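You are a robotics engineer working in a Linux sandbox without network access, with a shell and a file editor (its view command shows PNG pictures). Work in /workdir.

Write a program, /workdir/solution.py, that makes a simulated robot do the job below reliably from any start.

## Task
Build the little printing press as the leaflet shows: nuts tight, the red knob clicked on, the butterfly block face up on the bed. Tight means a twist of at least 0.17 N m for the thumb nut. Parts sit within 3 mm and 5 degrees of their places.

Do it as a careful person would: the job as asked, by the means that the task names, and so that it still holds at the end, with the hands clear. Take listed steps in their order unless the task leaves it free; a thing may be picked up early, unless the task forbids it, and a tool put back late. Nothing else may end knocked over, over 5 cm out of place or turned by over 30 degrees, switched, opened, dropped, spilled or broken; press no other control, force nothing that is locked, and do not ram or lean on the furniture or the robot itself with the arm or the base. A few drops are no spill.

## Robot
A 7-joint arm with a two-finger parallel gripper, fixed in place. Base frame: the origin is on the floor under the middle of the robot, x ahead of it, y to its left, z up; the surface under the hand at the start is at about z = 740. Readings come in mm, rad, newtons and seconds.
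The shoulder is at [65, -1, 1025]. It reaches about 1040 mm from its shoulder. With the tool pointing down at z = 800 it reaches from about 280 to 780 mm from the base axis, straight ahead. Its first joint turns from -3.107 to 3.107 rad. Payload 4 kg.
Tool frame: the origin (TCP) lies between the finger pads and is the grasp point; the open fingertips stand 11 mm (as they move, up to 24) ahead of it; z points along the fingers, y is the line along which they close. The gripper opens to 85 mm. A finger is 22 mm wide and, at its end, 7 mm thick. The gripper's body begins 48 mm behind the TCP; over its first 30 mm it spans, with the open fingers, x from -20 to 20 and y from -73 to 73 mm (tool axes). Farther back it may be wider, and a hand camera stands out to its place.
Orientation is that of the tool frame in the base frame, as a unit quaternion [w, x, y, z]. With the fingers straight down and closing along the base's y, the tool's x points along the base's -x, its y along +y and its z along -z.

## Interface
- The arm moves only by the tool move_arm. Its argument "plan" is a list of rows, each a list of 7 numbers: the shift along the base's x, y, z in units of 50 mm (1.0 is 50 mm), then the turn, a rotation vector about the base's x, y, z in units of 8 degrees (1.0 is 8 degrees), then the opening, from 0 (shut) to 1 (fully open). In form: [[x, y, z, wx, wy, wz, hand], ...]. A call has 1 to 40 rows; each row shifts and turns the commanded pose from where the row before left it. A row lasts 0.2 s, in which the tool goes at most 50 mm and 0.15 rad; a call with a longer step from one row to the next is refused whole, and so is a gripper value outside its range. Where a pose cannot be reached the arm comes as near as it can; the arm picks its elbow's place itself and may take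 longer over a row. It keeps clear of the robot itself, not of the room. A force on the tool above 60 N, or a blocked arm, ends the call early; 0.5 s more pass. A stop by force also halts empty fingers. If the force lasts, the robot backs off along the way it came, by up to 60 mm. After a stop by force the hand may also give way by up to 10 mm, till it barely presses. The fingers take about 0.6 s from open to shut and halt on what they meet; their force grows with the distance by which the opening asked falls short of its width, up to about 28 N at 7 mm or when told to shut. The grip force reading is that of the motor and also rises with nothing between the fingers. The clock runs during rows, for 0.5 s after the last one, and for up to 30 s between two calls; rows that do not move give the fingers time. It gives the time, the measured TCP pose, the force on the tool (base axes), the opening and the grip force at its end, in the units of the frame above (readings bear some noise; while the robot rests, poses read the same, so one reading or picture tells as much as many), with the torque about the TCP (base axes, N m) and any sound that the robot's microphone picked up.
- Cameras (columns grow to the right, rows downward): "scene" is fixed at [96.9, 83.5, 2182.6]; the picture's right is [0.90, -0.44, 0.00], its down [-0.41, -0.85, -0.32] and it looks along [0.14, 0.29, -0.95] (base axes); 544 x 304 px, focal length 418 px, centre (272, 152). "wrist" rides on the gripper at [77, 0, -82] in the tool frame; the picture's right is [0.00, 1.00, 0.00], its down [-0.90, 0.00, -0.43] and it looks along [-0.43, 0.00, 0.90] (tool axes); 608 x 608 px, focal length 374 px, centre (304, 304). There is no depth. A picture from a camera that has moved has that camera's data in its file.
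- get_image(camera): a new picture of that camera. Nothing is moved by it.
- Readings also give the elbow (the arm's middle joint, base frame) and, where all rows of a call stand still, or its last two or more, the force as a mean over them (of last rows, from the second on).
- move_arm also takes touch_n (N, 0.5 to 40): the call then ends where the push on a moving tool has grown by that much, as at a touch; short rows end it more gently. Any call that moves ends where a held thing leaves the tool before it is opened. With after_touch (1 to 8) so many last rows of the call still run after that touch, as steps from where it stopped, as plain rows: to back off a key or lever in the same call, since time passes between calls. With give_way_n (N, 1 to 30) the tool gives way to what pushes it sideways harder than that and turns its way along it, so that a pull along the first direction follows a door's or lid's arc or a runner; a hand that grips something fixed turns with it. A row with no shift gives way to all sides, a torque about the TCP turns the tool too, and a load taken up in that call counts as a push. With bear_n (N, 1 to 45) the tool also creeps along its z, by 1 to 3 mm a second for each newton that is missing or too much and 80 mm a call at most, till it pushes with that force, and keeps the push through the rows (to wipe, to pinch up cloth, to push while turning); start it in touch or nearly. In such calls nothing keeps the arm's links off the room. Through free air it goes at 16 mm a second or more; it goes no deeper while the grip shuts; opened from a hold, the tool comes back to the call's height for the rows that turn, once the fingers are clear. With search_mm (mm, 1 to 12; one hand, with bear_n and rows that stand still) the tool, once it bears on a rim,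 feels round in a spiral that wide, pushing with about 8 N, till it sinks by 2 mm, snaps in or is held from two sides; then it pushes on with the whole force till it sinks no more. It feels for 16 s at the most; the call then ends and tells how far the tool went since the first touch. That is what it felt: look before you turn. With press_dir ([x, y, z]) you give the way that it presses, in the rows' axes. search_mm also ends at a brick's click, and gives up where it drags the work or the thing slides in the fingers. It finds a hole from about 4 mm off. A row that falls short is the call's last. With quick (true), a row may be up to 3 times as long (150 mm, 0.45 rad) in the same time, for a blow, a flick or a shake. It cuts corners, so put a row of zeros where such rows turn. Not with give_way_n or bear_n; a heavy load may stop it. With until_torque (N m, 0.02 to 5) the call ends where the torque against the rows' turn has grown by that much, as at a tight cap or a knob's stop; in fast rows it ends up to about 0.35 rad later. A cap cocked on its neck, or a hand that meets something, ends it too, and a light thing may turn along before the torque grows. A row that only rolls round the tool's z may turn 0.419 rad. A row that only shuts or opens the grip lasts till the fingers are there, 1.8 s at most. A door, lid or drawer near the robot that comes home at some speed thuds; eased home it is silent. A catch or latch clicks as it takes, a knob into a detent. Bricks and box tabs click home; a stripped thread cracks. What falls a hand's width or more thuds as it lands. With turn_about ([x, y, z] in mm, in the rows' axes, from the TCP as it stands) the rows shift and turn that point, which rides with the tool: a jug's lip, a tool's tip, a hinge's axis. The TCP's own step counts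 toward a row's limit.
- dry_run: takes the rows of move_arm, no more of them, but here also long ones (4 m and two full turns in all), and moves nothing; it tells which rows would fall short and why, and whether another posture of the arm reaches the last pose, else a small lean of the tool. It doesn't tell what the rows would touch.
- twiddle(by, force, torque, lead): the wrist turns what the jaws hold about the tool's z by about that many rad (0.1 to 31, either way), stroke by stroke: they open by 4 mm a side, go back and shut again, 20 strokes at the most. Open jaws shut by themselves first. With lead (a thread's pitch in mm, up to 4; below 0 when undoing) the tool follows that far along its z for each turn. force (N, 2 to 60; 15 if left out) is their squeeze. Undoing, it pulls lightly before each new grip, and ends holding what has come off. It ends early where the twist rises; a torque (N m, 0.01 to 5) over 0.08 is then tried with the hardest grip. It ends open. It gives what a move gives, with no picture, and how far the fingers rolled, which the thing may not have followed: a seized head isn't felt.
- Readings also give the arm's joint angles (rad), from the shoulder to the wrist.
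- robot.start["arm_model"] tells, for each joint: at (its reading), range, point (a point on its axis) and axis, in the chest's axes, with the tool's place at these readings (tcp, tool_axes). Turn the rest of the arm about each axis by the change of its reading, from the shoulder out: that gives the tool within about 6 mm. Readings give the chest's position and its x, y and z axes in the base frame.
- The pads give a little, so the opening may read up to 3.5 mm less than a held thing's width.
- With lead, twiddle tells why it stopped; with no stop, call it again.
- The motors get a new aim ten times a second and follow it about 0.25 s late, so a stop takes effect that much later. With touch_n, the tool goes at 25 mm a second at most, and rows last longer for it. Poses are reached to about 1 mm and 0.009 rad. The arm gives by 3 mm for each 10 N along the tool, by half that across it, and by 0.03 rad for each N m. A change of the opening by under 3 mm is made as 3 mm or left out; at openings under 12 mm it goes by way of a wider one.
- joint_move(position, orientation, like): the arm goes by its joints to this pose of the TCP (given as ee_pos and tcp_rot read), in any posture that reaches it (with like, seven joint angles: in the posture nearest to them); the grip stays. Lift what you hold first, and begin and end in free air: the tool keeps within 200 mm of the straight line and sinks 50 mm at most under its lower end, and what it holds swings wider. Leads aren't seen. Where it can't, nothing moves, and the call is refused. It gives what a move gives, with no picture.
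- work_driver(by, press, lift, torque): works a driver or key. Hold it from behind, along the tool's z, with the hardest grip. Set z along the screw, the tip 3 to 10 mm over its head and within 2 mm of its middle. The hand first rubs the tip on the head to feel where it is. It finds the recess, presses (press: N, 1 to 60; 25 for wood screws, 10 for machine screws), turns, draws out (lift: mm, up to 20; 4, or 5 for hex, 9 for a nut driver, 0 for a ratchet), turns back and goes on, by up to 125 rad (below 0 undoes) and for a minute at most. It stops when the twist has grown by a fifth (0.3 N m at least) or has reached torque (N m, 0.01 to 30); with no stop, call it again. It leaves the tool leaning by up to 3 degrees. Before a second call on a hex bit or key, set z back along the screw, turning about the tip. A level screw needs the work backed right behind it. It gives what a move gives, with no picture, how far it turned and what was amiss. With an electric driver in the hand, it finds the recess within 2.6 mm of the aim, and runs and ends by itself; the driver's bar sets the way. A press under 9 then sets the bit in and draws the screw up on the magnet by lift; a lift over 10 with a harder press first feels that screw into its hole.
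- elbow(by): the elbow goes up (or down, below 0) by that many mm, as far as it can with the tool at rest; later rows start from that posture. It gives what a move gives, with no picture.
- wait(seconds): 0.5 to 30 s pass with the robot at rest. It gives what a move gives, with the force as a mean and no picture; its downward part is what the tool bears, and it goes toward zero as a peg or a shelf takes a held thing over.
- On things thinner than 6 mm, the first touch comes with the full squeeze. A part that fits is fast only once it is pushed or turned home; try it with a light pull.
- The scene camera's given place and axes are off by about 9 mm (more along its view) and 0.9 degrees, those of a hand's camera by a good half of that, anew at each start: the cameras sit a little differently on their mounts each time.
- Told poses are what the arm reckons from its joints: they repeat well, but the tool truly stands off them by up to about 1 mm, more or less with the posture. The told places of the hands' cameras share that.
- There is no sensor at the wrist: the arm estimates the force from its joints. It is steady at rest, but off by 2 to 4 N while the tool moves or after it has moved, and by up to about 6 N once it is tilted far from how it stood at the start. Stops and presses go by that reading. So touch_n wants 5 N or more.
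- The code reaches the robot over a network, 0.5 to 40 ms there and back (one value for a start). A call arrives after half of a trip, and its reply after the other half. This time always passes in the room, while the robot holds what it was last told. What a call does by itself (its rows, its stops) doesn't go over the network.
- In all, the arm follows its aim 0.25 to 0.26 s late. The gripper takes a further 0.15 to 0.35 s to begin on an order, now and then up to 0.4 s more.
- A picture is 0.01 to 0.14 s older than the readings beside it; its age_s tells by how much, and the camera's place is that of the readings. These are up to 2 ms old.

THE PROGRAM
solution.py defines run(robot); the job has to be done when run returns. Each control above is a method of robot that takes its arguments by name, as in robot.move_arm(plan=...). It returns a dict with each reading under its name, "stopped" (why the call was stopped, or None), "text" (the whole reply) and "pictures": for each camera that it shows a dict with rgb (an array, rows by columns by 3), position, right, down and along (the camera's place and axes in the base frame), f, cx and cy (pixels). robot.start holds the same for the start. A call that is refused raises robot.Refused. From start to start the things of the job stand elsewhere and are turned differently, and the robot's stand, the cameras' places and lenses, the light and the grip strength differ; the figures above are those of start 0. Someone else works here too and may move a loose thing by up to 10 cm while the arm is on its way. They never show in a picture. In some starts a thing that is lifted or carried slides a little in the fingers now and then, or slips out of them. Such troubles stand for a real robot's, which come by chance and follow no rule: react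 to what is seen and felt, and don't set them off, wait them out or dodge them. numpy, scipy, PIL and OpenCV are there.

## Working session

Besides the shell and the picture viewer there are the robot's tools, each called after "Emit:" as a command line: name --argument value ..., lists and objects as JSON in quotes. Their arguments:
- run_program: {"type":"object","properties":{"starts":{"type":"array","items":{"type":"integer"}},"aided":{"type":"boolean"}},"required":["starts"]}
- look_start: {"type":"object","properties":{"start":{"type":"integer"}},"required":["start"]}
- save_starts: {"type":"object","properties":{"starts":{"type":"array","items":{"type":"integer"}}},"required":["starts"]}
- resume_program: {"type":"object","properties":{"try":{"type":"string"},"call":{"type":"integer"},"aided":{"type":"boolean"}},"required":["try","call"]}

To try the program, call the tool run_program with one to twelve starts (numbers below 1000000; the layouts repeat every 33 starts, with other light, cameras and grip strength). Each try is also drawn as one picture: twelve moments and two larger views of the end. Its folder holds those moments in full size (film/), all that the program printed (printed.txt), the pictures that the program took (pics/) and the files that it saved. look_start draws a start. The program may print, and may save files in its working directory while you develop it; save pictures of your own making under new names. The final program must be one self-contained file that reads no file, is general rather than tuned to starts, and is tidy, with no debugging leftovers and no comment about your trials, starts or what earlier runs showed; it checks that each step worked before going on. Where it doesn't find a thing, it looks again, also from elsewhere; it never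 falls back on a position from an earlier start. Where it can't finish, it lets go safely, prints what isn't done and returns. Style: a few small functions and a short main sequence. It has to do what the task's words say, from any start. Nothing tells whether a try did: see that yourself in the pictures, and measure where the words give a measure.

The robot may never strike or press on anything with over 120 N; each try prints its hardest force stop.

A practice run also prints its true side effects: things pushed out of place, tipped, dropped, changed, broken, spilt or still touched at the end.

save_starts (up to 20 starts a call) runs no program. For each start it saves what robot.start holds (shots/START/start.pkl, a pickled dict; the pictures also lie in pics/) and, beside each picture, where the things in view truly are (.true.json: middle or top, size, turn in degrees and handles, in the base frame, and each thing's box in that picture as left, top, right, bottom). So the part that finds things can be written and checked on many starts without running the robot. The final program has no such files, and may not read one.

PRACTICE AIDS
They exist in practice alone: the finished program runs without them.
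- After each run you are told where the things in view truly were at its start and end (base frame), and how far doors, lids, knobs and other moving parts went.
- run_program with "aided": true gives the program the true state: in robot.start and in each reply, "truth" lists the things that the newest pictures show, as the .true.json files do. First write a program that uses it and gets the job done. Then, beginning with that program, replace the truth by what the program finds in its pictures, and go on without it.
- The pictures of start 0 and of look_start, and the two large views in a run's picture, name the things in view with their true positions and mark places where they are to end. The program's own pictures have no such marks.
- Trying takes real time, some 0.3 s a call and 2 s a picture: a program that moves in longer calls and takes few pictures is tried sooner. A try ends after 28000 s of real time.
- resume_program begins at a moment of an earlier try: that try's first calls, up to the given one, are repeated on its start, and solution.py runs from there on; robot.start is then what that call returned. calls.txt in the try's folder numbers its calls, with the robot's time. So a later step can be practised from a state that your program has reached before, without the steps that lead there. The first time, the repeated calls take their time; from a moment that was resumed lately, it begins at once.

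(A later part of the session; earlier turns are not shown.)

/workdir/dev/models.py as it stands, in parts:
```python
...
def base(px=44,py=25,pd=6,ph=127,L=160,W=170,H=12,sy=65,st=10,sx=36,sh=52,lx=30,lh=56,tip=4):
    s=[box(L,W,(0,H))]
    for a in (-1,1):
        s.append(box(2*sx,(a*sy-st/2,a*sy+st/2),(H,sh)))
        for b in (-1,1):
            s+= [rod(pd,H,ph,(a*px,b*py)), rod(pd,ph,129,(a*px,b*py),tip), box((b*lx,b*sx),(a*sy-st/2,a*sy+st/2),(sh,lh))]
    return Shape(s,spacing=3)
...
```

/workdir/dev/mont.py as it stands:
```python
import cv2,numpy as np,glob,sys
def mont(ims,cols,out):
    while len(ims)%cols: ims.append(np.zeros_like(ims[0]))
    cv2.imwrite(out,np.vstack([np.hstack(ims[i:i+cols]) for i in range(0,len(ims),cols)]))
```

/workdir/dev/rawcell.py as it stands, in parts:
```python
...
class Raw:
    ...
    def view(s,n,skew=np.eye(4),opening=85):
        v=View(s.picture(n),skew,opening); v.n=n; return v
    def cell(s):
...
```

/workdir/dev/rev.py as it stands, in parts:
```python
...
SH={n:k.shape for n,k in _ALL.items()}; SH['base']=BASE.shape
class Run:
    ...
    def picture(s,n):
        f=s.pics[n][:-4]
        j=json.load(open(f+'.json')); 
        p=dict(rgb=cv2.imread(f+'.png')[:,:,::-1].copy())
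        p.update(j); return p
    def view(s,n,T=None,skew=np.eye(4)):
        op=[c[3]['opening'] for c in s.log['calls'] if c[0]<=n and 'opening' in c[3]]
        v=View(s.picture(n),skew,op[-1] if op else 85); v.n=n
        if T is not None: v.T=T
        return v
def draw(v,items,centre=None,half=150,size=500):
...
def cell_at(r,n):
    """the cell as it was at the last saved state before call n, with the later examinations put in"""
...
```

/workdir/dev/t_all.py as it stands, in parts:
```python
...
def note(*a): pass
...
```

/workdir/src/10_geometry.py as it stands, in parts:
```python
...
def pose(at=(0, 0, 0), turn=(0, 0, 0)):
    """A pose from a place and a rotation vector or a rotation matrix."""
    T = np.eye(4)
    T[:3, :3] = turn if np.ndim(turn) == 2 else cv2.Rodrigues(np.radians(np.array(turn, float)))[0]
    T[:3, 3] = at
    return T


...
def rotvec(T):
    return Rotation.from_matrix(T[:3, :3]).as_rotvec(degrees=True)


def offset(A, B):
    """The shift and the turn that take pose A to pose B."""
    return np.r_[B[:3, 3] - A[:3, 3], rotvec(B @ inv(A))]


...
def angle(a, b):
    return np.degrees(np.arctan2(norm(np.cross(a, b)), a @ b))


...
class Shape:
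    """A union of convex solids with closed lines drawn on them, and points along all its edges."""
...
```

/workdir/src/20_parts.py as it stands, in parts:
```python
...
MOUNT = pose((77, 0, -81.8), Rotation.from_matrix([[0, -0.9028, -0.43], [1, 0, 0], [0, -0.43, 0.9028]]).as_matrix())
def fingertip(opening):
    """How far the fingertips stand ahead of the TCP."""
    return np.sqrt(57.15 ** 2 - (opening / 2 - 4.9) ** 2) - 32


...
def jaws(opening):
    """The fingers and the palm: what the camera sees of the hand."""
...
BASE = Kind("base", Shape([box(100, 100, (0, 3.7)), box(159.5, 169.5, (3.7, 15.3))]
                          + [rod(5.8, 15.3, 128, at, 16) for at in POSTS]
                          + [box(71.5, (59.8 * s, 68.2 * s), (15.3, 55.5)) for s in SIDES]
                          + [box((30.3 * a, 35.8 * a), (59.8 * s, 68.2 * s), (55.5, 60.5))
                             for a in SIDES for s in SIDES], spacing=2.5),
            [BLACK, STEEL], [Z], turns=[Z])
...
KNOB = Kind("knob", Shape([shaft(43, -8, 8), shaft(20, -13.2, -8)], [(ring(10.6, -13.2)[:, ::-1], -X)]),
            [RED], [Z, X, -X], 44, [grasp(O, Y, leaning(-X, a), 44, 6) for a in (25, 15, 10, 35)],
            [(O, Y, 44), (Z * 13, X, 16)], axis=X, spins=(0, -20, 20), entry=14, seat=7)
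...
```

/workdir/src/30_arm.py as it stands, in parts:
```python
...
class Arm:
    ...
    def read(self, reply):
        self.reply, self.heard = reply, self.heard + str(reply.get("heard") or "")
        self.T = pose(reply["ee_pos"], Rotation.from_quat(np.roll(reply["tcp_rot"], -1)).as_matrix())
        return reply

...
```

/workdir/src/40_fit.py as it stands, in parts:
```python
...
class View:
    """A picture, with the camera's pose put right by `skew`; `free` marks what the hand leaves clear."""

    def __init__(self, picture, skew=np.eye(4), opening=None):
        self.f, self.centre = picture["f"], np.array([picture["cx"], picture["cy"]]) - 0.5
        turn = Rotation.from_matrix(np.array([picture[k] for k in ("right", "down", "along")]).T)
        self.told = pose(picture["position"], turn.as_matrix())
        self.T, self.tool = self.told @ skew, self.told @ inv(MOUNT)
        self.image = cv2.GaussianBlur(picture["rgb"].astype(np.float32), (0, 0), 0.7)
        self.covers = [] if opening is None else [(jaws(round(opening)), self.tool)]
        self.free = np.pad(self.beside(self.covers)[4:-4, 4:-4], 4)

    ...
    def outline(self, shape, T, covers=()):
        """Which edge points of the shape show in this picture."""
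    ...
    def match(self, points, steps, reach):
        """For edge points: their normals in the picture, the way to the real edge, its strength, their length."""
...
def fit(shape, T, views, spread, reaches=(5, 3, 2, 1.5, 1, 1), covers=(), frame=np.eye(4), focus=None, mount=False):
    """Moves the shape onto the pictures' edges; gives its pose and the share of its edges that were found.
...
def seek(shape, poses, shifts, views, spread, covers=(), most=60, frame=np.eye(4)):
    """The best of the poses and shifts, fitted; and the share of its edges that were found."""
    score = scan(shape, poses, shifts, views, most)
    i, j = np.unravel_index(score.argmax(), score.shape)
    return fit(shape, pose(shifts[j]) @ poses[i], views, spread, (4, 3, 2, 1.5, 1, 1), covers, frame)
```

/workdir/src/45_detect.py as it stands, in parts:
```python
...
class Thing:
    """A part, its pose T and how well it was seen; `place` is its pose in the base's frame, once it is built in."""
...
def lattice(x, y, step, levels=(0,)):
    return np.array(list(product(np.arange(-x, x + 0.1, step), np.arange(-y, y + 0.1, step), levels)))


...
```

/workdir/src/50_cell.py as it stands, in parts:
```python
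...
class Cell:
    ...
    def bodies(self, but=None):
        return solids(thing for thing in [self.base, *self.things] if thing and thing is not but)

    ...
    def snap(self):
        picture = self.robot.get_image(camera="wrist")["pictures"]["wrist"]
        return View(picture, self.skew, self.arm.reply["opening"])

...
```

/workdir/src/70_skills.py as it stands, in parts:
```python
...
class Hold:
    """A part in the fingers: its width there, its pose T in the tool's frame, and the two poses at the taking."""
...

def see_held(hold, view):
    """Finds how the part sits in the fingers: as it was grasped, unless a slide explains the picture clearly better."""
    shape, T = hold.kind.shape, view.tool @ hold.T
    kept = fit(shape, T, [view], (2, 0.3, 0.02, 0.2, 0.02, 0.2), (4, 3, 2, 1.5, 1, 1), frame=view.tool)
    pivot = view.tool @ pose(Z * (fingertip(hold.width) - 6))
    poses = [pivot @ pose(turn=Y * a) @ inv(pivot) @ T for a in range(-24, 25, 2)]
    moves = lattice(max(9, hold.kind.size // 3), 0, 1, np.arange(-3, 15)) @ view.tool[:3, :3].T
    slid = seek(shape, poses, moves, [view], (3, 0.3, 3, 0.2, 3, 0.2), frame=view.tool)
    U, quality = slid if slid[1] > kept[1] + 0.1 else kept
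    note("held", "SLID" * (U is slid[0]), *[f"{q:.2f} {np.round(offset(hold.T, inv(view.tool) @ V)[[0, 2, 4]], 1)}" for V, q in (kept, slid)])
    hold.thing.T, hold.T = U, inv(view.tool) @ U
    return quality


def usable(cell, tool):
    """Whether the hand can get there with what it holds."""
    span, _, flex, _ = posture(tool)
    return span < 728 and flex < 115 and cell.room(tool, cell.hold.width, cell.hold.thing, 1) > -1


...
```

```bash
cd /workdir && cat > dev/t_x.py <<'E'
exec(open('/workdir/dev/rev.py').read())
for name in ('039_start331','037_start309','037_start313'):
    r=Run(name); s=r.log['states'][0]; print(name, 'ages',sorted({r.picture(n)['age_s'] for n in r.ns})[::25], np.round(rotvec(s['skew']),2))
    rows=[]
    for n in r.ns[:95]:
        v=r.view(n,skew=s['skew'])
        if len(v.outline(BASE.shape,s['base']))<150: continue
        cell=cell_at(r,max(n,s['n']+1))
        T,q=fit(BASE.shape,s['base'],[v],(4,4,4,.01,.01,.5),covers=cell.bodies(cell.base))
        if q>.6: rows.append((round(norm(v.T[:3,3]-T[:3,3])),n,round(offset(s['base'],T)[2],1)))
    print(' '.join(f'{d}:{z}({n})' for d,n,z in sorted(rows)))
    out=[]
    for f in r.fits:
        if f[0]=='seek' and f[1] not in('base','other') and len(f[5])==1 and abs(f[3][2,3]-f[2][2,3])<.1 and f[3][2,3]<800:
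            v=r.view(f[5][0][0],skew=s['skew']); T,q=fit(SH[f[1]],f[3],[v],(4,4,4,.01,.01,.5)); out.append(f'{f[1][:6]} d{norm(v.T[:3,3]-T[:3,3]):.0f} z{T[2,3]-f[3][2,3]:+.1f}')
    print(', '.join(out))
E
OMP_NUM_THREADS=1 python dev/t_x.py
```

```text
039_start331 ages [0.023, 0.048] [-0.11 -0.98  0.09]
212:1.2(46) 216:25.1(157) 249:6.3(297) 267:0.0(143) 267:0.2(279) 281:0.0(35) 281:0.2(150) 283:0.2(31) 285:-0.1(27) 304:0.1(128) 308:0.4(83) 308:0.4(289) 316:-0.0(43) 318:-0.2(37) 319:-0.1(25) 319:0.1(286) 334:-0.1(119) 340:0.1(180) 341:0.1(304) 343:0.1(9) 343:-0.2(224) 346:0.2(132) 359:-0.3(33) 360:-0.4(29) 361:5.7(92) 361:0.3(152) 361:0.3(196) 362:0.4(240) 374:2.6(226) 381:-0.1(19) 382:-0.2(234) 383:-0.2(11) 383:-0.3(41) 384:-0.2(39) 385:-0.2(190) 388:0.4(182) 388:-0.2(306) 396:-0.4(302) 397:-0.2(178) 399:1.5(63) 400:2.9(85) 407:-0.1(7) 408:0.9(232) 410:-0.6(222) 412:0.0(188) 413:-0.7(312) 415:-0.3(17) 417:-0.1(130) 423:-1.0(236) 424:-0.2(154) 424:-0.3(198) 424:-0.4(242) 426:0.4(87) 433:-0.7(192) 437:-0.6(21) 465:-0.7(268) 483:-0.5(61) 496:1.3(13) 505:1.5(184) 506:1.0(308) 548:-0.7(109) 689:-2.5(2)
side f d184 z-0.5, side f d201 z-0.8, side f d190 z+0.2, side f d200 z-0.7, drive  d175 z+1.1, bed d208 z+0.1, bearin d397 z+0.5, bearin d396 z+0.3, bearin d359 z-0.1, bearin d359 z+0.1, bearin d360 z-0.3, bearin d361 z-0.0, thumb  d359 z+0.0, thumb  d360 z+0.1, bearin d374 z-1.0, thumb  d372 z+0.3, bearin d368 z-0.9, bearin d368 z-0.1, thumb  d368 z+0.1, bearin d361 z-0.1, bearin d362 z-0.0, bearin d369 z-0.1, thumb  d360 z+0.1, bed d208 z-0.1, bearin d362 z-0.2, bearin d360 z-0.1, bearin d401 z+0.3, thumb  d383 z-0.1, bed d208 z+0.0, top ro d178 z-0.5, bearin d178 z+0.3, bearin d398 z+0.2, bearin d397 z+0.0, bearin d359 z-0.2, bearin d361 z-0.2, thumb  d364 z+0.0, thumb  d360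 z-1.4, bearin d385 z-0.3, bearin d382 z+0.2, bearin d369 z-0.2, bearin d366 z+0.2, thumb  d371 z+0.2, thumb  d364 z+0.0, bearin d184 z-0.6, bearin d185 z-0.3, bridge d180 z+0.3, bridge d171 z+0.2, bridge d180 z+0.1, thumb  d179 z+0.6, thumb  d178 z+0.8, thumb  d178 z+0.8, thumb  d177 z+1.6, thumb  d177 z+1.5, knob d175 z-0.5, butter d177 z+0.1, butter d181 z-0.7
037_start309 ages [0.021, 0.047] [ 0.31 -0.34 -0.11]
191:-0.1(290) 224:0.3(282) 260:-0.1(286) 266:-0.5(145) 268:-0.6(97) 271:0.6(197) 271:0.0(205) 275:-0.6(221) 277:-0.3(171) 278:-0.2(339) 281:-0.3(104) 283:-0.5(270) 284:-0.2(31) 285:-0.1(27) 286:-0.9(246) 289:-0.5(35) 293:-0.5(347) 298:-0.3(297) 306:-0.3(82) 308:-0.3(58) 309:-0.4(305) 318:-0.2(152) 322:-0.6(25) 323:-0.4(37) 324:0.1(209) 338:-0.1(228) 338:0.0(409) 341:-0.5(178) 341:-0.6(392) 342:-0.7(9) 351:-0.7(44) 354:-0.4(65) 355:-2.5(86) 355:-0.2(279) 357:-0.3(252) 358:-0.5(72) 363:0.2(106) 363:-0.1(345) 364:-0.5(29) 364:-0.9(33) 374:0.0(303) 382:-0.4(402) 383:-0.3(19) 388:-0.8(7) 394:1.9(155) 394:-1.0(394) 395:-0.3(41) 398:-0.7(390) 404:-1.2(11) 407:-0.6(231) 409:-0.0(60) 421:-0.6(21) 423:-0.6(84) 424:-1.0(39) 424:-0.6(108) 426:-0.9(400) 429:-0.6(404) 433:-1.0(62) 435:-0.8(17) 463:0.5(134) 506:0.8(5) 528:-0.2(23) 538:-0.8(2) 538:-1.1(398)
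side f d202 z-1.0, side f d201 z-1.1, drive  d176 z+0.2, bed d208 z-0.3, top ro d176 z-0.3, bearin d184 z+0.3, bearin d176 z+1.2, bearin d186 z-1.1, bridge d180 z-0.5, bridge d181 z-0.8, thumb  d179 z+0.1, thumb  d180 z-0.1, thumb  d178 z+1.1, thumb  d178 z+1.1, thumb  d178 z+0.2, knob d176 z-0.8, butter d182 z-1.6
037_start313 ages [0.014, 0.04] [ 0.3  -0.32 -0.  ]
217:13.6(166) 219:1.0(162) 241:-0.1(100) 243:-0.3(148) 248:0.3(268) 250:-0.3(174) 251:0.0(200) 254:-0.4(275) 256:-0.3(107) 259:-0.4(225) 259:0.1(249) 259:0.2(415) 266:-0.1(260) 267:-0.4(283) 268:-0.7(158) 268:-0.4(367) 271:0.1(317) 271:0.1(423) 275:-0.2(36) 276:-0.5(28) 276:-0.2(32) 276:-0.3(441) 277:-0.9(443) 279:-0.5(45) 279:-0.3(375) 280:-0.2(62) 283:0.2(327) 284:0.1(85) 293:-0.2(155) 309:-0.0(38) 311:-0.3(26) 313:-0.4(52) 313:-0.2(181) 316:0.1(207) 325:-0.2(19) 328:-0.4(231) 332:0.2(257) 338:-0.2(281) 341:-0.6(40) 341:0.1(421) 342:-0.2(9) 344:2.1(89) 345:-0.1(373) 346:1.0(109) 348:0.2(325) 353:-0.5(30) 353:-0.6(34) 366:3.2(188) 367:0.1(17) 388:-0.7(11) 388:-1.0(21) 397:-0.4(42) 401:-0.0(2) 406:-0.7(7) 415:-0.4(111) 421:-0.5(87) 436:-0.5(64) 447:-1.0(234) 476:-0.9(137) 476:-0.0(454) 483:0.1(15) 498:0.5(450)
side f d174 z-0.9, side f d175 z-0.8, drive  d150 z-0.2, bed d182 z-0.1, top ro d151 z-0.6, bearin d157 z+0.2, bearin d158 z+0.5, bridge d154 z+0.2, bridge d153 z+0.2, thumb  d150 z+2.0, thumb  d154 z-0.4, thumb  d153 z-0.3, thumb  d152 z+0.8, knob d148 z-0.4, butter d150 z-1.8
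```

```bash
cd /workdir && cat > dev/t_x.py <<'E'
exec(open('/workdir/dev/rev.py').read())
for d in sorted(glob.glob('/workdir/runs/03[79]*')):
    name=d.split('/')[-1]; r=Run(name); out=[]
    for n in r.ns[3::12]:
        c=[c for c in r.log['calls'] if c[0]<=n and 'ee_pos' in c[3]][-1][3]
        T=pose(c["ee_pos"], Rotation.from_quat(np.roll(c["tcp_rot"], -1)).as_matrix())
        out.append(offset(np.eye(4),inv(T)@r.view(n).tool))
    print(name,np.round(np.mean(out,0),2),np.round(np.std(out,0),2), list(r.calls[r.ns[5]][3])[:8])
r=Run('039_start331'); s=r.log['states'][0]; ims=[]
for n in (54,143,165,279,388,703):
    fs=[f for f in r.fits if f[5][0][0]==n and f[1] not in ('base','other')]; v=r.view(n,skew=s['skew'])
    v.covers=[]; op=[c[3]['opening'] for c in r.log['calls'] if c[0]<=n and 'opening' in c[3]][-1]
    ims.append(draw(v,[(Shape(jaws(round(op)).solids,spacing=2),v.tool),(SH[fs[0][1]],fs[0][2])],None,304,608)[180:])
mont(ims,2,'/workdir/pics/a.png')
E
OMP_NUM_THREADS=1 python dev/t_x.py
```

```text
037_start307 [-0.26 -0.15  0.18  0.03 -0.07  0.  ] [0.15 0.18 0.22 0.07 0.05 0.04] ['stopped', 'text', 'taken']
037_start309 [-0.87  0.02  1.8   0.    0.    0.06] [0.11 0.13 0.11 0.04 0.04 0.02] ['stopped', 'text', 'taken']
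037_start311 [-0.07  0.18  0.12 -0.03 -0.    0.04] [0.21 0.19 0.13 0.06 0.05 0.04] ['stopped', 'text', 'taken']
037_start313 [-0.   -0.3   0.14 -0.04  0.01  0.1 ] [0.17 0.19 0.15 0.05 0.05 0.05] ['stopped', 'text', 'taken']
037_start315 [-0.05  0.2   0.15 -0.05 -0.03 -0.  ] [0.29 0.14 0.14 0.03 0.05 0.04] ['stopped', 'text', 'taken']
037_start317 [-0.2   0.21  0.16  0.02 -0.01 -0.03] [0.19 0.18 0.18 0.05 0.04 0.06] ['stopped', 'text', 'taken']
037_start319 [-0.28 -0.01  0.17 -0.05  0.    0.03] [0.14 0.25 0.11 0.06 0.06 0.04] ['stopped', 'text', 'taken']
037_start321 [-0.09  0.28  0.09  0.02  0.   -0.01] [0.15 0.23 0.1  0.04 0.03 0.06] ['stopped', 'text', 'taken']
037_start323 [-0.19 -0.08  0.25  0.01  0.07  0.06] [0.17 0.12 0.13 0.07 0.03 0.04] ['stopped', 'text', 'taken']
037_start325 [-0.29 -0.13  0.06 -0.01 -0.04  0.  ] [0.23 0.16 0.23 0.03 0.03 0.04] ['stopped', 'text', 'taken']
039_start330 [-0.19  0.24  0.27 -0.   -0.   -0.03] [0.21 0.16 0.11 0.04 0.04 0.04] ['stopped', 'text', 'taken']
039_start331 [-1.41 -0.31  2.5   0.02 -0.05  0.02] [0.18 0.21 0.15 0.05 0.04 0.05] ['stopped', 'text', 'taken']
```

View /workdir/pics/a.png

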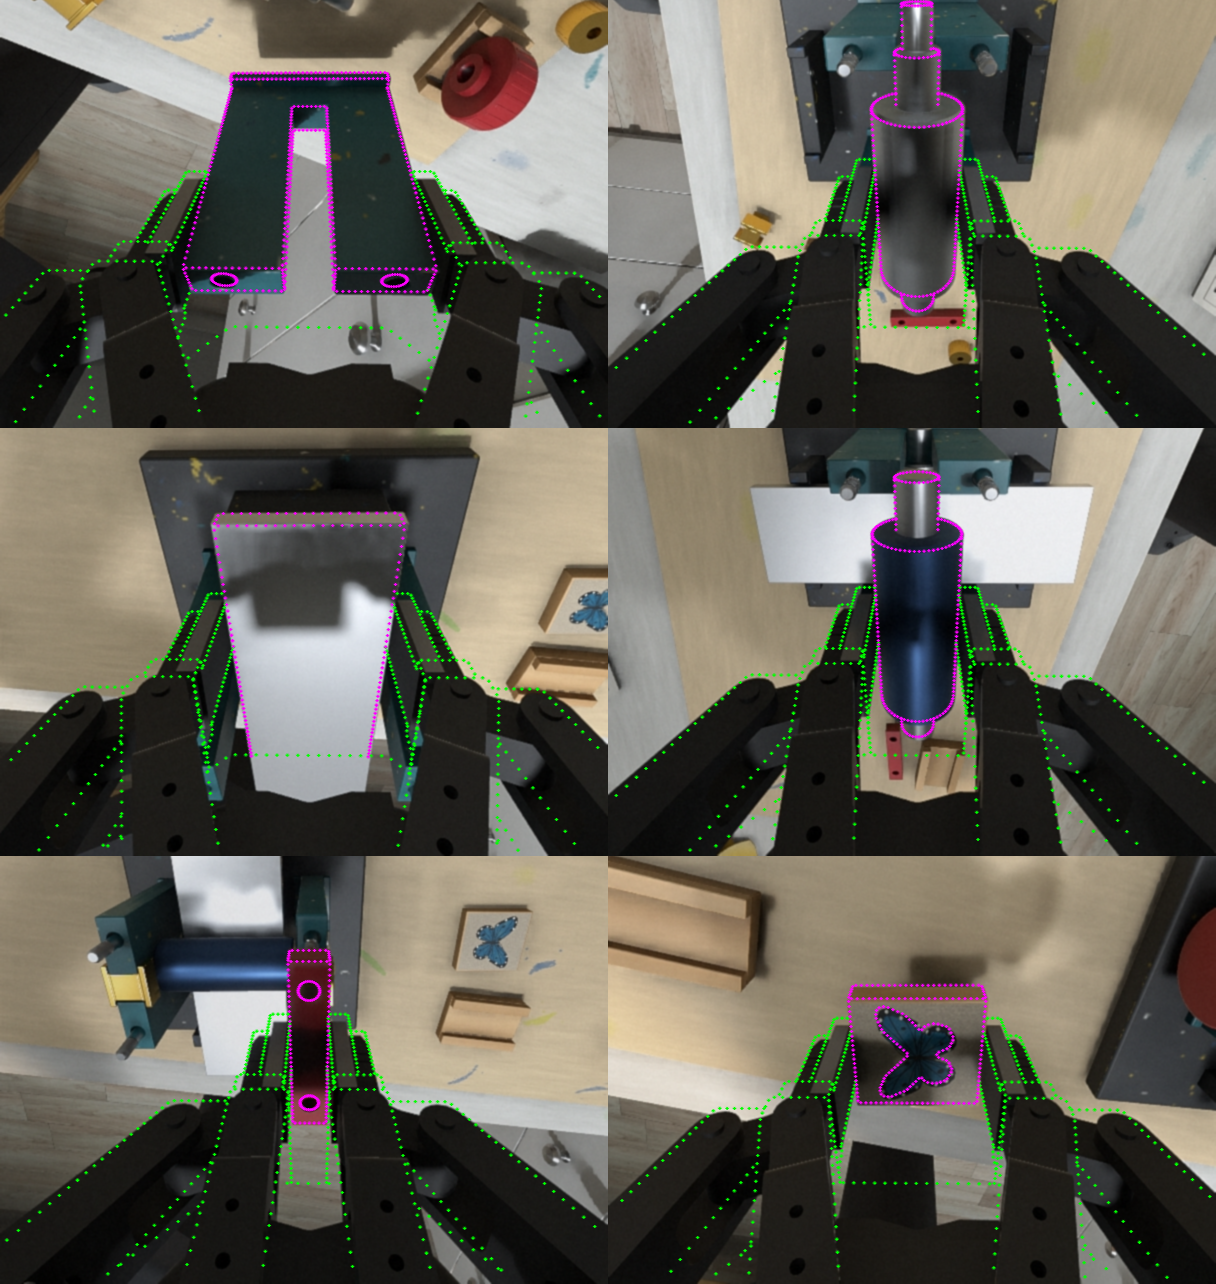

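```bash
cd /workdir && python - <<'E'
def sub(f,a,b,n=1):
    s=open(f).read(); assert s.count(a)==n,(a,s.count(a)); open(f,'w').write(s.replace(a,b))
sub('src/40_fit.py','''    """A picture, with the camera's pose put right by `skew`; `free` marks what the hand leaves clear."""

    def __init__(self, picture, skew=np.eye(4), opening=None):''','''    """A picture, with the camera's pose put right by `skew`; `free` marks what the hand, at `tool`, leaves clear."""

    def __init__(self, picture, skew=np.eye(4), tool=None, opening=85):''')
sub('src/40_fit.py','self.told @ skew, self.told @ inv(MOUNT)','self.told @ skew, tool')
sub('src/40_fit.py','[] if opening is None else [(jaws(round(opening)), self.tool)]','[] if tool is None else [(jaws(round(opening)), tool)]')
sub('src/50_cell.py','View(picture, self.skew, self.arm.reply["opening"])','View(picture, self.skew, self.arm.T, self.arm.reply["opening"])')
sub('dev/rev.py','''v=View(s.picture(n),skew,op[-1] if op else 85); v.n=n''','''c=[c[3] for c in s.log['calls'] if c[0]<=n and 'ee_pos' in c[3]]
        tool=pose(c[-1]["ee_pos"], Rotation.from_quat(np.roll(c[-1]["tcp_rot"], -1)).as_matrix()) if c else View(s.picture(n)).told@inv(MOUNT)
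        v=View(s.picture(n),skew,tool,op[-1] if op else 85); v.n=n''')
sub('dev/rawcell.py','v=View(s.picture(n),skew,opening)','p=s.picture(n); v=View(p,skew,View(p).told@inv(MOUNT),opening)')
E
cat > dev/t_x.py <<'E'
exec(open('/workdir/dev/rawcell.py').read())
r=Raw('038_start330'); cell=r.cell(); ims=[]
for n in (534,609,561):
    v=r.view(n,cell.skew,43)
    g=min(KNOB.grasps,key=lambda g:angle((v.tool@inv(g))[:3,0]*(1,1,0),cell.base.T[:3,0])+abs((v.tool@inv(g))[2,0])*60)
    h=Hold(Thing(KNOB,np.eye(4)),44,inv(g)); T0=v.tool@h.T; see_held(h,v)
    ims+=[draw(v,[],T0[:3,3],120,500),draw(v,[(KNOB.shape,T0)],T0[:3,3],120,500),draw(v,[(KNOB.shape,h.thing.T)],T0[:3,3],120,500)]
mont([np.uint8(255*(i/255.)**.6) for i in ims],3,'/workdir/pics/a.png')
E
OMP_NUM_THREADS=1 python dev/t_x.py; for f in runs/0[23]*/notes.txt; do grep -B2 -m1 "insert knob" $f | grep held | cut -d' ' -f3- | sed "s|^|$(basename $(dirname $f)) |"; done | awk '/SLID/ || NR%6==0' | tail -40
```

```text
   note held  0.52 [-1.5 -0.   0. ] 0.62 [-2.8 -1.2 26.1]
   note held  0.65 [ 0.4 -0.  -0. ] 0.74 [-0.2 -1.2 16.3]
   note held SLID 0.37 [-0.4  0.   0. ] 0.67 [-0.6 -2.5 13.9]
023_start170 held SLID 0.51 [-0.2  0.  -0. ] 0.62 [ 0.   0.3 -2.9]
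023_start171 held SLID 0.62 [-0. -0.  0.] 0.76 [ 1.4 -2.2 -3. ]
023_start172 held SLID 0.61 [ 0.6 -0.  -0. ] 0.73 [ 1.3 -1.4  1.2]
023_start178 held SLID 0.49 [-1.4 -0.  -0. ] 0.74 [ 1.8 -3.1 -0.6]
024_start206 held SLID 0.67 [-1.  0. -0.] 0.79 [-0.6 -0.5 -1.5]
024_start210 held  0.59 [-0.1  0.  -0. ] 0.61 [ 0.2 -0.1 -1.8]
024_start213 held SLID 0.44 [-0.7  0.  -0. ] 0.60 [-1.2 -3.4 21. ]
024_start223 held SLID 0.63 [-0.4 -0.  -0. ] 0.76 [ 0.5 -1.1 -1.7]
024_start225 held SLID 0.43 [ 0.1 -0.  -0. ] 0.65 [ 1.8 -2.  -4.7]
025_start242 held  0.66 [-0.4 -0.  -0. ] 0.67 [-0.7  0.4 -0.8]
025_start252 held SLID 0.66 [ 0.4  0.  -0. ] 0.79 [-0.7  1.4 -0.3]
025_start256 held SLID 0.52 [-0.7  0.  -0. ] 0.62 [ 0.1 -0.6 -3. ]
025_start260 held SLID 0.50 [-1.6  0.   0. ] 0.75 [-0.4 -0.1  3.6]
028_start264 held  0.67 [-0.  0.  0.] 0.68 [-0.3  0.3  1.1]
028_start272 held SLID 0.61 [-0.2  0.  -0. ] 0.73 [ 0.7 -1.  -2.9]
028_start273 held SLID 0.49 [-0.7 -0.   0. ] 0.73 [ 1.1 -2.2 -3. ]
028_start282 held SLID 0.58 [-1. -0.  0.] 0.69 [-0.  -1.  -2.9]
028_start291 held SLID 0.58 [-0.4  0.   0. ] 0.72 [-0.  -0.  -2.8]
029_start268 held  0.63 [-0.4 -0.   0. ] 0.73 [ 0.6 -1.  -3.2]
029_start295 held SLID 0.60 [ 0.4 -0.  -0. ] 0.73 [ 2.5 -2.  -6.1]
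031_start306 held SLID 0.61 [-0.1 -0.   0. ] 0.73 [ 0.9 -1.  -3.1]
037_start309 held SLID 0.58 [-1.6 -0.  -0. ] 0.71 [ 0.6 -3.3 -2.8]
037_start317 held  0.64 [-0.5 -0.   0. ] 0.63 [-1.8 -1.  23.3]
037_start319 held SLID 0.56 [-0.9 -0.   0. ] 0.68 [ 0.7 -1.7 -2.9]
039_start331 held SLID 0.47 [-0.8  0.  -0. ] 0.67 [ 1.7 -3.9 -2.8]
```

View /workdir/pics/a.png

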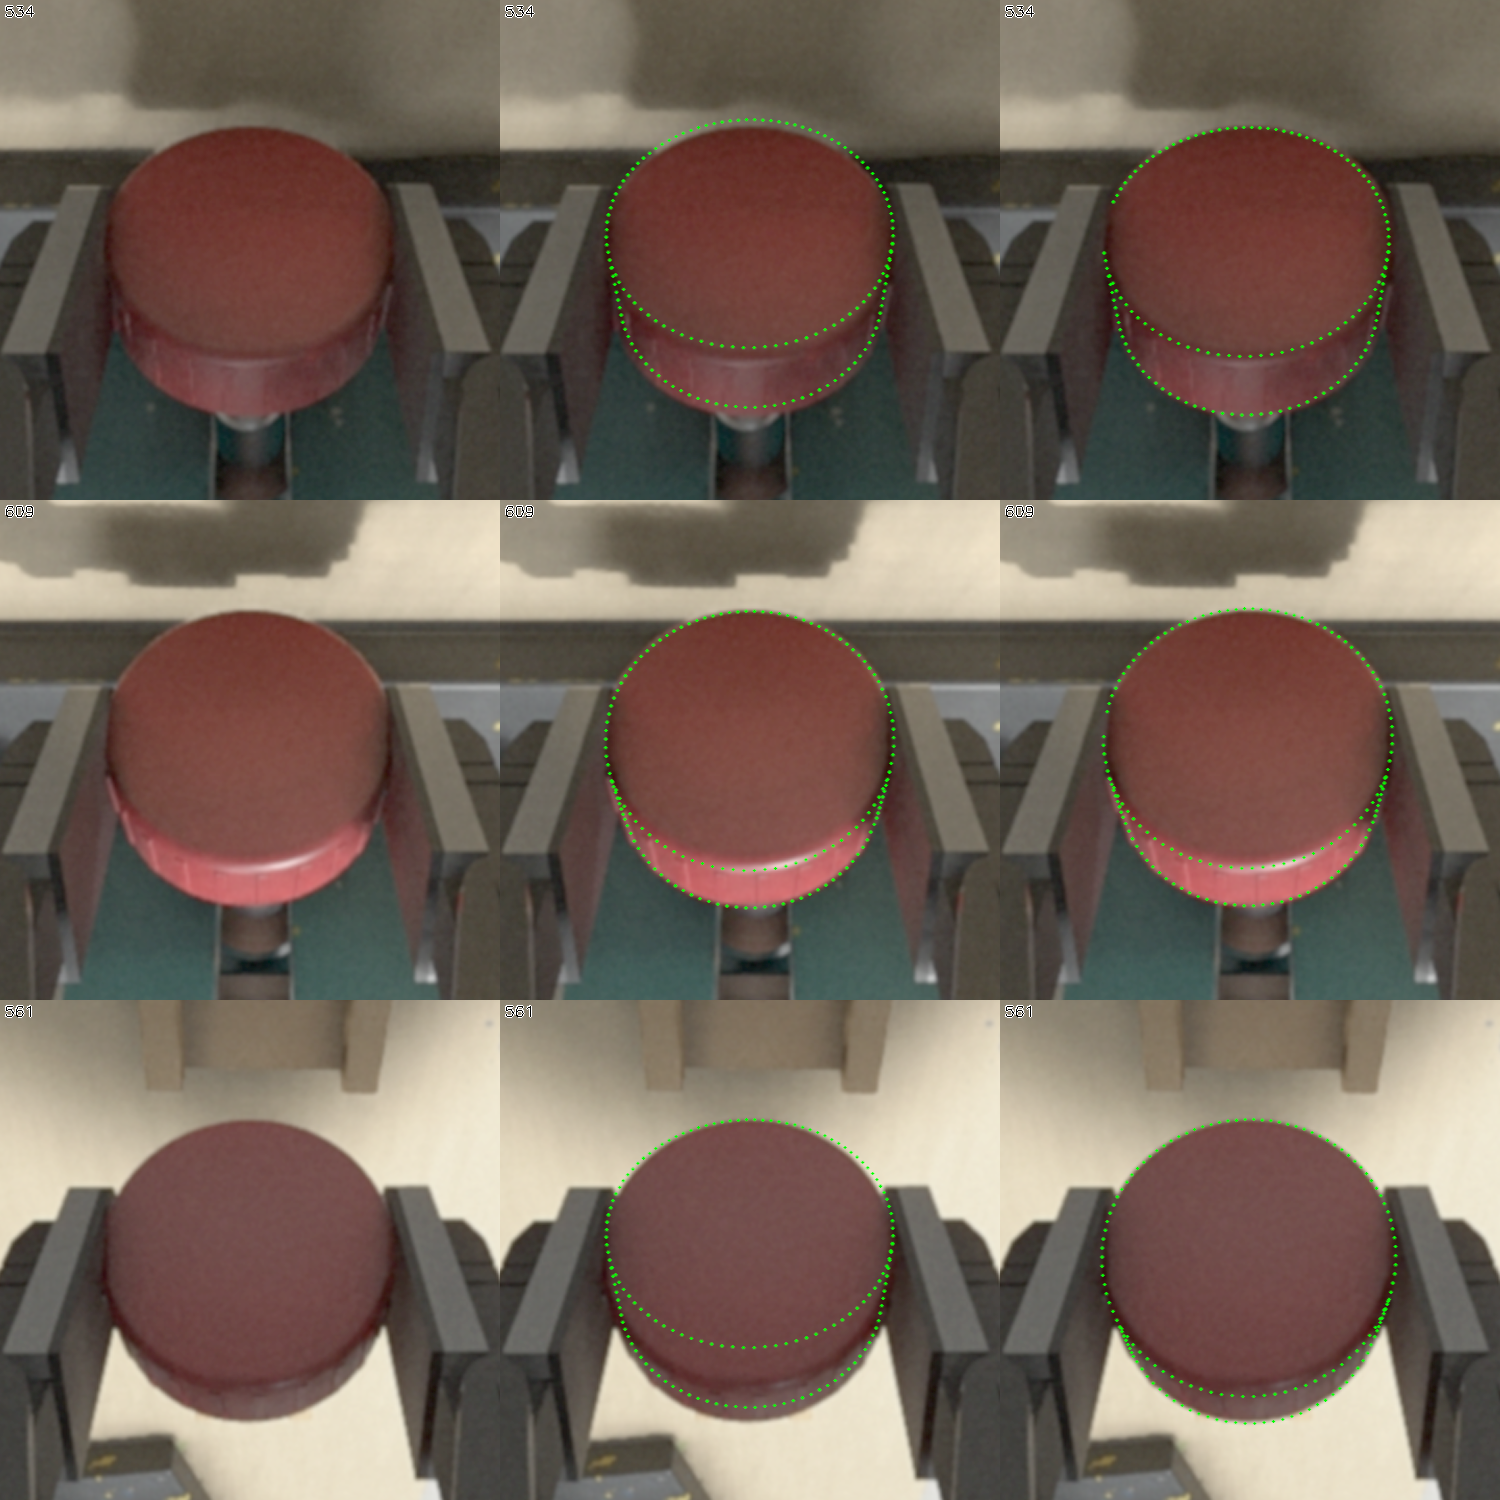

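```bash
cd /workdir && cat > dev/t_x.py <<'E'
import glob,re,numpy as np
rows=[]
for f in sorted(glob.glob('/workdir/runs/0[23]*/notes.txt')):
    L=open(f).read().splitlines()
    if f.split('/')[-2]<'023': continue
    for i,l in enumerate(L):
        w=l.split()
        if len(w)>3 and w[2]=='held':
            m=re.findall(r'([\d.]+) \[([^\]]*)\]',l)
            if len(m)<2: continue
            (q0,a),(q1,b)=[(float(q),np.array(v.split(),float)) for q,v in m]
            kind=next((x.split()[3] for x in L[i::-1] if x.split()[2]=='examine'),'?')
            nxt=[x for x in L[i+1:i+9] if x.split()[2] in('insert','TROUBLE','press','out')]
            if q1>q0+.05 and (abs(b[2])>6 or abs(b[0])>4 or abs(b[1])>4.5): print(f.split('/')[-2],w[0],kind,'SLID' in l,q0,q1,round(q1-q0,2),b,'|',' ; '.join(' '.join(x.split()[2:]).split('[')[0][:40] for x in nxt[:2]))
E
python dev/t_x.py
```

```text
023_start171 289 bearing True 0.51 0.79 0.28 [-2.4  5.2 -0.8] | insert bearing block 0  ; insert bearing block 1 
023_start178 399 bridge True 0.56 0.83 0.27 [-0.2  0.1 10.4] | insert bridge bar 0 
024_start213 508 knob True 0.44 0.6 0.16 [-1.2 -3.4 21. ] | insert knob 0  ; insert knob 1 
024_start216 481 thumb True 0.45 0.8 0.35 [-2.4  5.1  0.4] | insert thumb nut 0 
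024_start221 348 bridge True 0.54 0.8 0.26 [-0.7  0.  14.3] | 
024_start225 267 bridge True 0.35 0.74 0.39 [ -1.8   1.5 -12.1] | insert bridge bar 0 
025_start249 73 side True 0.28 0.72 0.44 [-1.4  5.2  1.2] | 
025_start249 378 thumb True 0.43 0.82 0.39 [-1.   2.3  7.1] | insert thumb nut 0 9.2  ; press 0.2
025_start263 289 bridge True 0.62 0.87 0.25 [-1.2  0.8 -6.3] | insert bridge bar 0 -0.3 
028_start274 739 butterfly True 0.39 0.59 0.2 [ 1.6 -1.8  8.9] | insert butterfly block 0 -0.3 
028_start284 148 bed False 0.47 0.54 0.07 [-8.4  0.4  0.1] | TROUBLE bed the base is no longer where 
028_start292 210 bearing True 0.52 0.67 0.15 [-4.   1.9 -9.6] | TROUBLE bearing block stopped in row 1: 
029_start265 1442 side True 0.37 0.56 0.19 [-1.8  5.6 -0.1] | insert side frame 0 100.6  ; press 0.0
029_start266 107 side True 0.38 0.76 0.38 [-0.8  5.4 -0.1] | insert side frame 0 -0.0 
029_start266 648 knob False 0.54 0.62 0.08 [-2.4 -1.1 24.3] | insert knob 0 -0.0 
029_start266 713 butterfly True 0.33 0.73 0.4 [-0.1  6.3  6.6] | insert butterfly block 0 -0.3 
029_start288 52 side True 0.55 0.86 0.31 [ 0.6  5.  -0. ] | TROUBLE side frame dropped
029_start295 217 side True 0.48 0.78 0.3 [ 0.6  6.4 -0.1] | insert side frame 0 100.0  ; press 0.0
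029_start295 240 side True 0.54 0.84 0.3 [-4.1 -1.1 -3.5] | 
029_start295 304 side True 0.54 0.87 0.33 [-0.8 -5.2  1.2] | 
029_start295 429 side True 0.47 0.88 0.41 [-2.6 -6.9 -0.5] | 
029_start295 1606 knob True 0.6 0.73 0.13 [ 2.5 -2.  -6.1] | insert knob 0 -0.2 
031_start297 84 side True 0.63 0.77 0.14 [-0.5 -1.9  6.3] | insert side frame 0 -0.4 
031_start297 103 side True 0.45 0.8 0.35 [-0.2  5.5 -0.1] | insert side frame 0 -0.4 
031_start299 92 side True 0.42 0.74 0.32 [0.5 7.2 0.5] | insert side frame 0 -0.9 Traceback (most recent call last):
  File "/workdir/dev/t_x.py", line 13, in <module>
    nxt=[x for x in L[i+1:i+9] if x.split()[2] in('insert','TROUBLE','press','out')]
                                  ~~~~~~~~~^^^
IndexError: list index out of range
```

```bash
cd /workdir && python - <<'E'
def sub(f,a,b,n=1):
    s=open(f).read(); assert s.count(a)==n,(a,s.count(a)); open(f,'w').write(s.replace(a,b))
s=open('src/70_skills.py').read()
a=s.index('def see_held'); b=s.index('def usable')
s=s[:a]+'''def see_held(hold, view):
    """Finds how the part sits in the fingers: as it was grasped, unless a slide explains the picture clearly better."""
    shape, T = hold.kind.shape, view.tool @ hold.T
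    kept = fit(shape, T, [view], (2, 0.3, 0.02, 0.2, 0.02, 0.2), (4, 3, 2, 1.5, 1, 1), frame=view.tool)
    pivot = view.tool @ pose(Z * (fingertip(hold.width) - 6))
    poses = [pivot @ pose(turn=Y * a) @ inv(pivot) @ T for a in range(-24, 25, 2)]
    moves = lattice(max(9, hold.kind.size // 3), 0, 1, np.arange(-3, 15)) @ view.tool[:3, :3].T
    slides = [seek(shape, some, moves, [view], (3, 0.3, 3, 0.2, 3, 0.2), frame=view.tool)
              for some in (poses[:8], poses[8:-8], poses[-8:])]
    slid = max(slides, key=lambda slide: slide[1] - doubt(T, slide[0]))
    U, quality = slid if slid[1] > kept[1] + doubt(T, slid[0]) else kept
    note("held", "SLID" * (U is slid[0]), *[f"{q:.2f} {np.round(offset(hold.T, inv(view.tool) @ V)[[0, 2, 4]], 1)}" for V, q in (kept, slid)])
    hold.thing.T, hold.T = U, inv(view.tool) @ U
    return quality


'''+s[b:]
s=s.replace('def see_held(hold, view):','''def doubt(T, U):
    """By how much a picture has to speak for a slide from the pose T to U before it is believed."""
    return max(0.1, norm(offset(T, U)[3:]) / 80)


def see_held(hold, view):''')
open('src/70_skills.py','w').write(s)
E
cat > dev/t_x.py <<'E'
import glob,re,collections
c=collections.defaultdict(list)
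for f in sorted(glob.glob('/workdir/runs/0[23]*/notes.txt')):
    if f.split('/')[-2]<'023': continue
    seq=[];kind=None
    for l in open(f).read().splitlines()+['0 t0 end']:
        m=re.match(r'\d+ t\d+ insert (\D+) (\d) (-?[\d.]+)',l); w=l.split()
        if m: kind=m[1]; seq.append(float(m[3]))
        elif len(w)>2 and w[2]!='press' and seq:
            c[kind].append((f.split('/')[-2][:3]+f.split('/')[-2][9:],seq,w[2]=='out')); seq=[]
for k,v in c.items():
    print(k,len(v),'first go',sum(len(s)==1 and not o for _,s,o in v))
    for n,s,o in v:
        if len(s)>1 or o: print('    ',n,s,'OUT'*o)
E
python dev/t_x.py
```

```text
side frame 109 first go 57
     025242 [100.8, 0.2] 
     025245 [100.7, 0.5] 
     025245 [100.7, 0.4] 
     025249 [100.7, 0.2] 
     025249 [100.9, 0.2] 
     025252 [99.8, -0.6] 
     025256 [100.9, 0.3] 
     025261 [100.9, 0.4] 
     028264 [100.3, -0.1] 
     028272 [100.7, 0.1] 
     028274 [100.9, 0.5] 
     028278 [100.5, -0.2] 
     028281 [100.6, 0.1] 
     028281 [100.4, -0.4] 
     028282 [100.4, -0.2] 
     028284 [100.5, -0.5] 
     028292 [100.7, 0.3] 
     029265 [100.6, 0.1] 
     029267 [112.6, 100.8, 0.1] 
     029267 [100.7, 0.0] 
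     029280 [100.6, 0.0] 
     029286 [99.0, -0.1] 
     029288 [100.1, -0.0] 
     029288 [100.7, -0.0] 
     029295 [100.4, 13.7, 12.8, 11.0, 11.2] OUT
     029295 [100.0, 13.4, 12.3, 11.5, 10.1] OUT
     029295 [100.3, 14.5, 12.3, 10.6, 9.3] OUT
     029295 [100.6, 14.1, 13.8, 12.9, 11.3] OUT
     029295 [14.1, 12.5, 11.4, 9.9, 6.7] OUT
     029295 [13.8, 13.3, 11.9, 11.3, 10.2] OUT
     029295 [100.9, 14.5, 12.9, 12.3, 12.0] OUT
     031297 [112.6, 100.8, 0.2] 
     031300 [112.5, -0.2] 
     031302 [99.9, -0.6] 
     031303 [5.6, 5.4, 3.9] 
     031303 [101.0, -0.1] 
     031304 [100.9, 6.2, 0.2] 
     031306 [100.9, 0.3] 
     037307 [100.7, 0.1] 
     037309 [100.4, 0.1] 
     037311 [100.4, -0.5] 
     037313 [100.6, -0.2] 
     037313 [100.3, 0.0] 
     037315 [100.7, 0.3] 
     037319 [100.8, 0.3] 
     037321 [100.3, 0.0] 
     037323 [100.4, 0.1] 
     037323 [100.6, 0.2] 
     037325 [100.4, 0.1] 
     039330 [100.9, 0.4] 
     039331 [102.6, 2.1] 
     039331 [102.3, 1.5] 
drive roller 51 first go 50
     028278 [79.8, 0.7] 
bed 45 first go 45
top roller 45 first go 45
bearing block 88 first go 74
     025249 [12.2, -0.6] 
     025256 [12.1, -0.6] 
     025261 [12.4, -0.5] 
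     025263 [13.0, -0.3] 
     028278 [22.1, 11.9, -1.1] 
     028278 [22.0, 12.0, -0.9] 
     028291 [12.5, -0.4] 
     029290 [12.0, -1.1] 
     031298 [12.3, 12.4, -0.7] 
     031299 [19.0, -1.0] 
     031300 [11.9, -0.9] 
     031302 [12.3, -0.5] 
     031306 [12.5, -0.6] 
     037321 [12.1, -0.7] 
bridge bar 86 first go 49
     025249 [8.1, -0.4] 
     025252 [6.9, -0.0] 
     028272 [7.8, -0.6] 
     028272 [7.5, -0.4] 
     028273 [7.2, -0.6] 
     028273 [19.6, -0.9] 
     028278 [7.8, -0.6] 
     028278 [19.4, 7.4, -0.7] 
     028281 [7.4, -0.6] 
     028282 [7.4, -0.3] 
     028284 [7.3, -1.0] 
     029267 [7.7, -0.6] 
     029267 [7.5, -0.7] 
     029268 [7.6, -0.7] 
     029268 [7.6, -0.5] 
     029283 [6.5, -1.0] 
     029283 [7.6, -0.6] 
     029290 [8.1, -0.5] 
     031298 [7.1, -1.0] 
     031299 [7.4, -1.4] 
     031299 [7.6, -1.2] 
     031300 [7.1, -1.0] 
     031302 [19.6, -0.9] 
     031302 [7.6, -0.7] 
     031303 [8.6, 0.5] 
     031304 [7.4, -0.6] 
     031306 [7.5, -0.7] 
     037309 [7.7, -0.7] 
     037311 [7.4, -1.0] 
     037313 [7.4, -0.1] 
     037315 [7.1, -0.6] 
     037315 [19.3, -0.8] 
     037317 [7.6, -0.7] 
     037319 [7.4, -0.9] 
     037321 [7.9, 0.4] 
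     037325 [6.9, -0.2] 
     039330 [7.5, -0.6] 
thumb nut 169 first go 135
     025249 [9.2, 4.8] 
     025249 [9.6, 4.8] 
     025252 [10.3, 5.6] 
     025260 [-0.3] OUT
     025261 [-0.1] OUT
     025263 [10.0, 5.4] 
     025263 [9.3, 5.4] 
     028273 [8.6, 5.1] 
     028278 [9.5, 4.7] 
     028278 [9.8, 4.9] 
     028278 [9.5, 4.8] 
     028281 [9.1, 5.1] 
     028292 [9.1, 4.6] 
     029268 [9.6, -0.4] OUT
     029268 [9.6, 4.9] 
     029283 [9.6, 5.4] 
     029283 [9.5, 5.4] 
     029290 [8.9, 4.7] 
     031300 [9.0, 5.2] 
     031300 [9.0, -1.0] OUT
     031300 [-0.5] OUT
     031300 [-1.0] OUT
     031300 [9.3, 5.1] 
     031300 [0.1] OUT
     031302 [8.7, 4.7] 
     031302 [9.6, 4.9] 
     031302 [9.2, 0.6] OUT
     037313 [10.1, 4.9] 
     037325 [9.1, 5.5] 
     037325 [8.1, 3.4] 
     039330 [9.6, 5.1] 
     039331 [11.8, 7.0] 
     039331 [8.0, 7.7, 7.5, 7.2] 
     039331 [7.7, 7.3] 
knob 37 first go 33
     025252 [14.4, 0.3] 
     025256 [11.4, 0.8] 
     037309 [14.9, 0.7] 
     039331 [15.0, 1.1] 
butterfly block 37 first go 37
```

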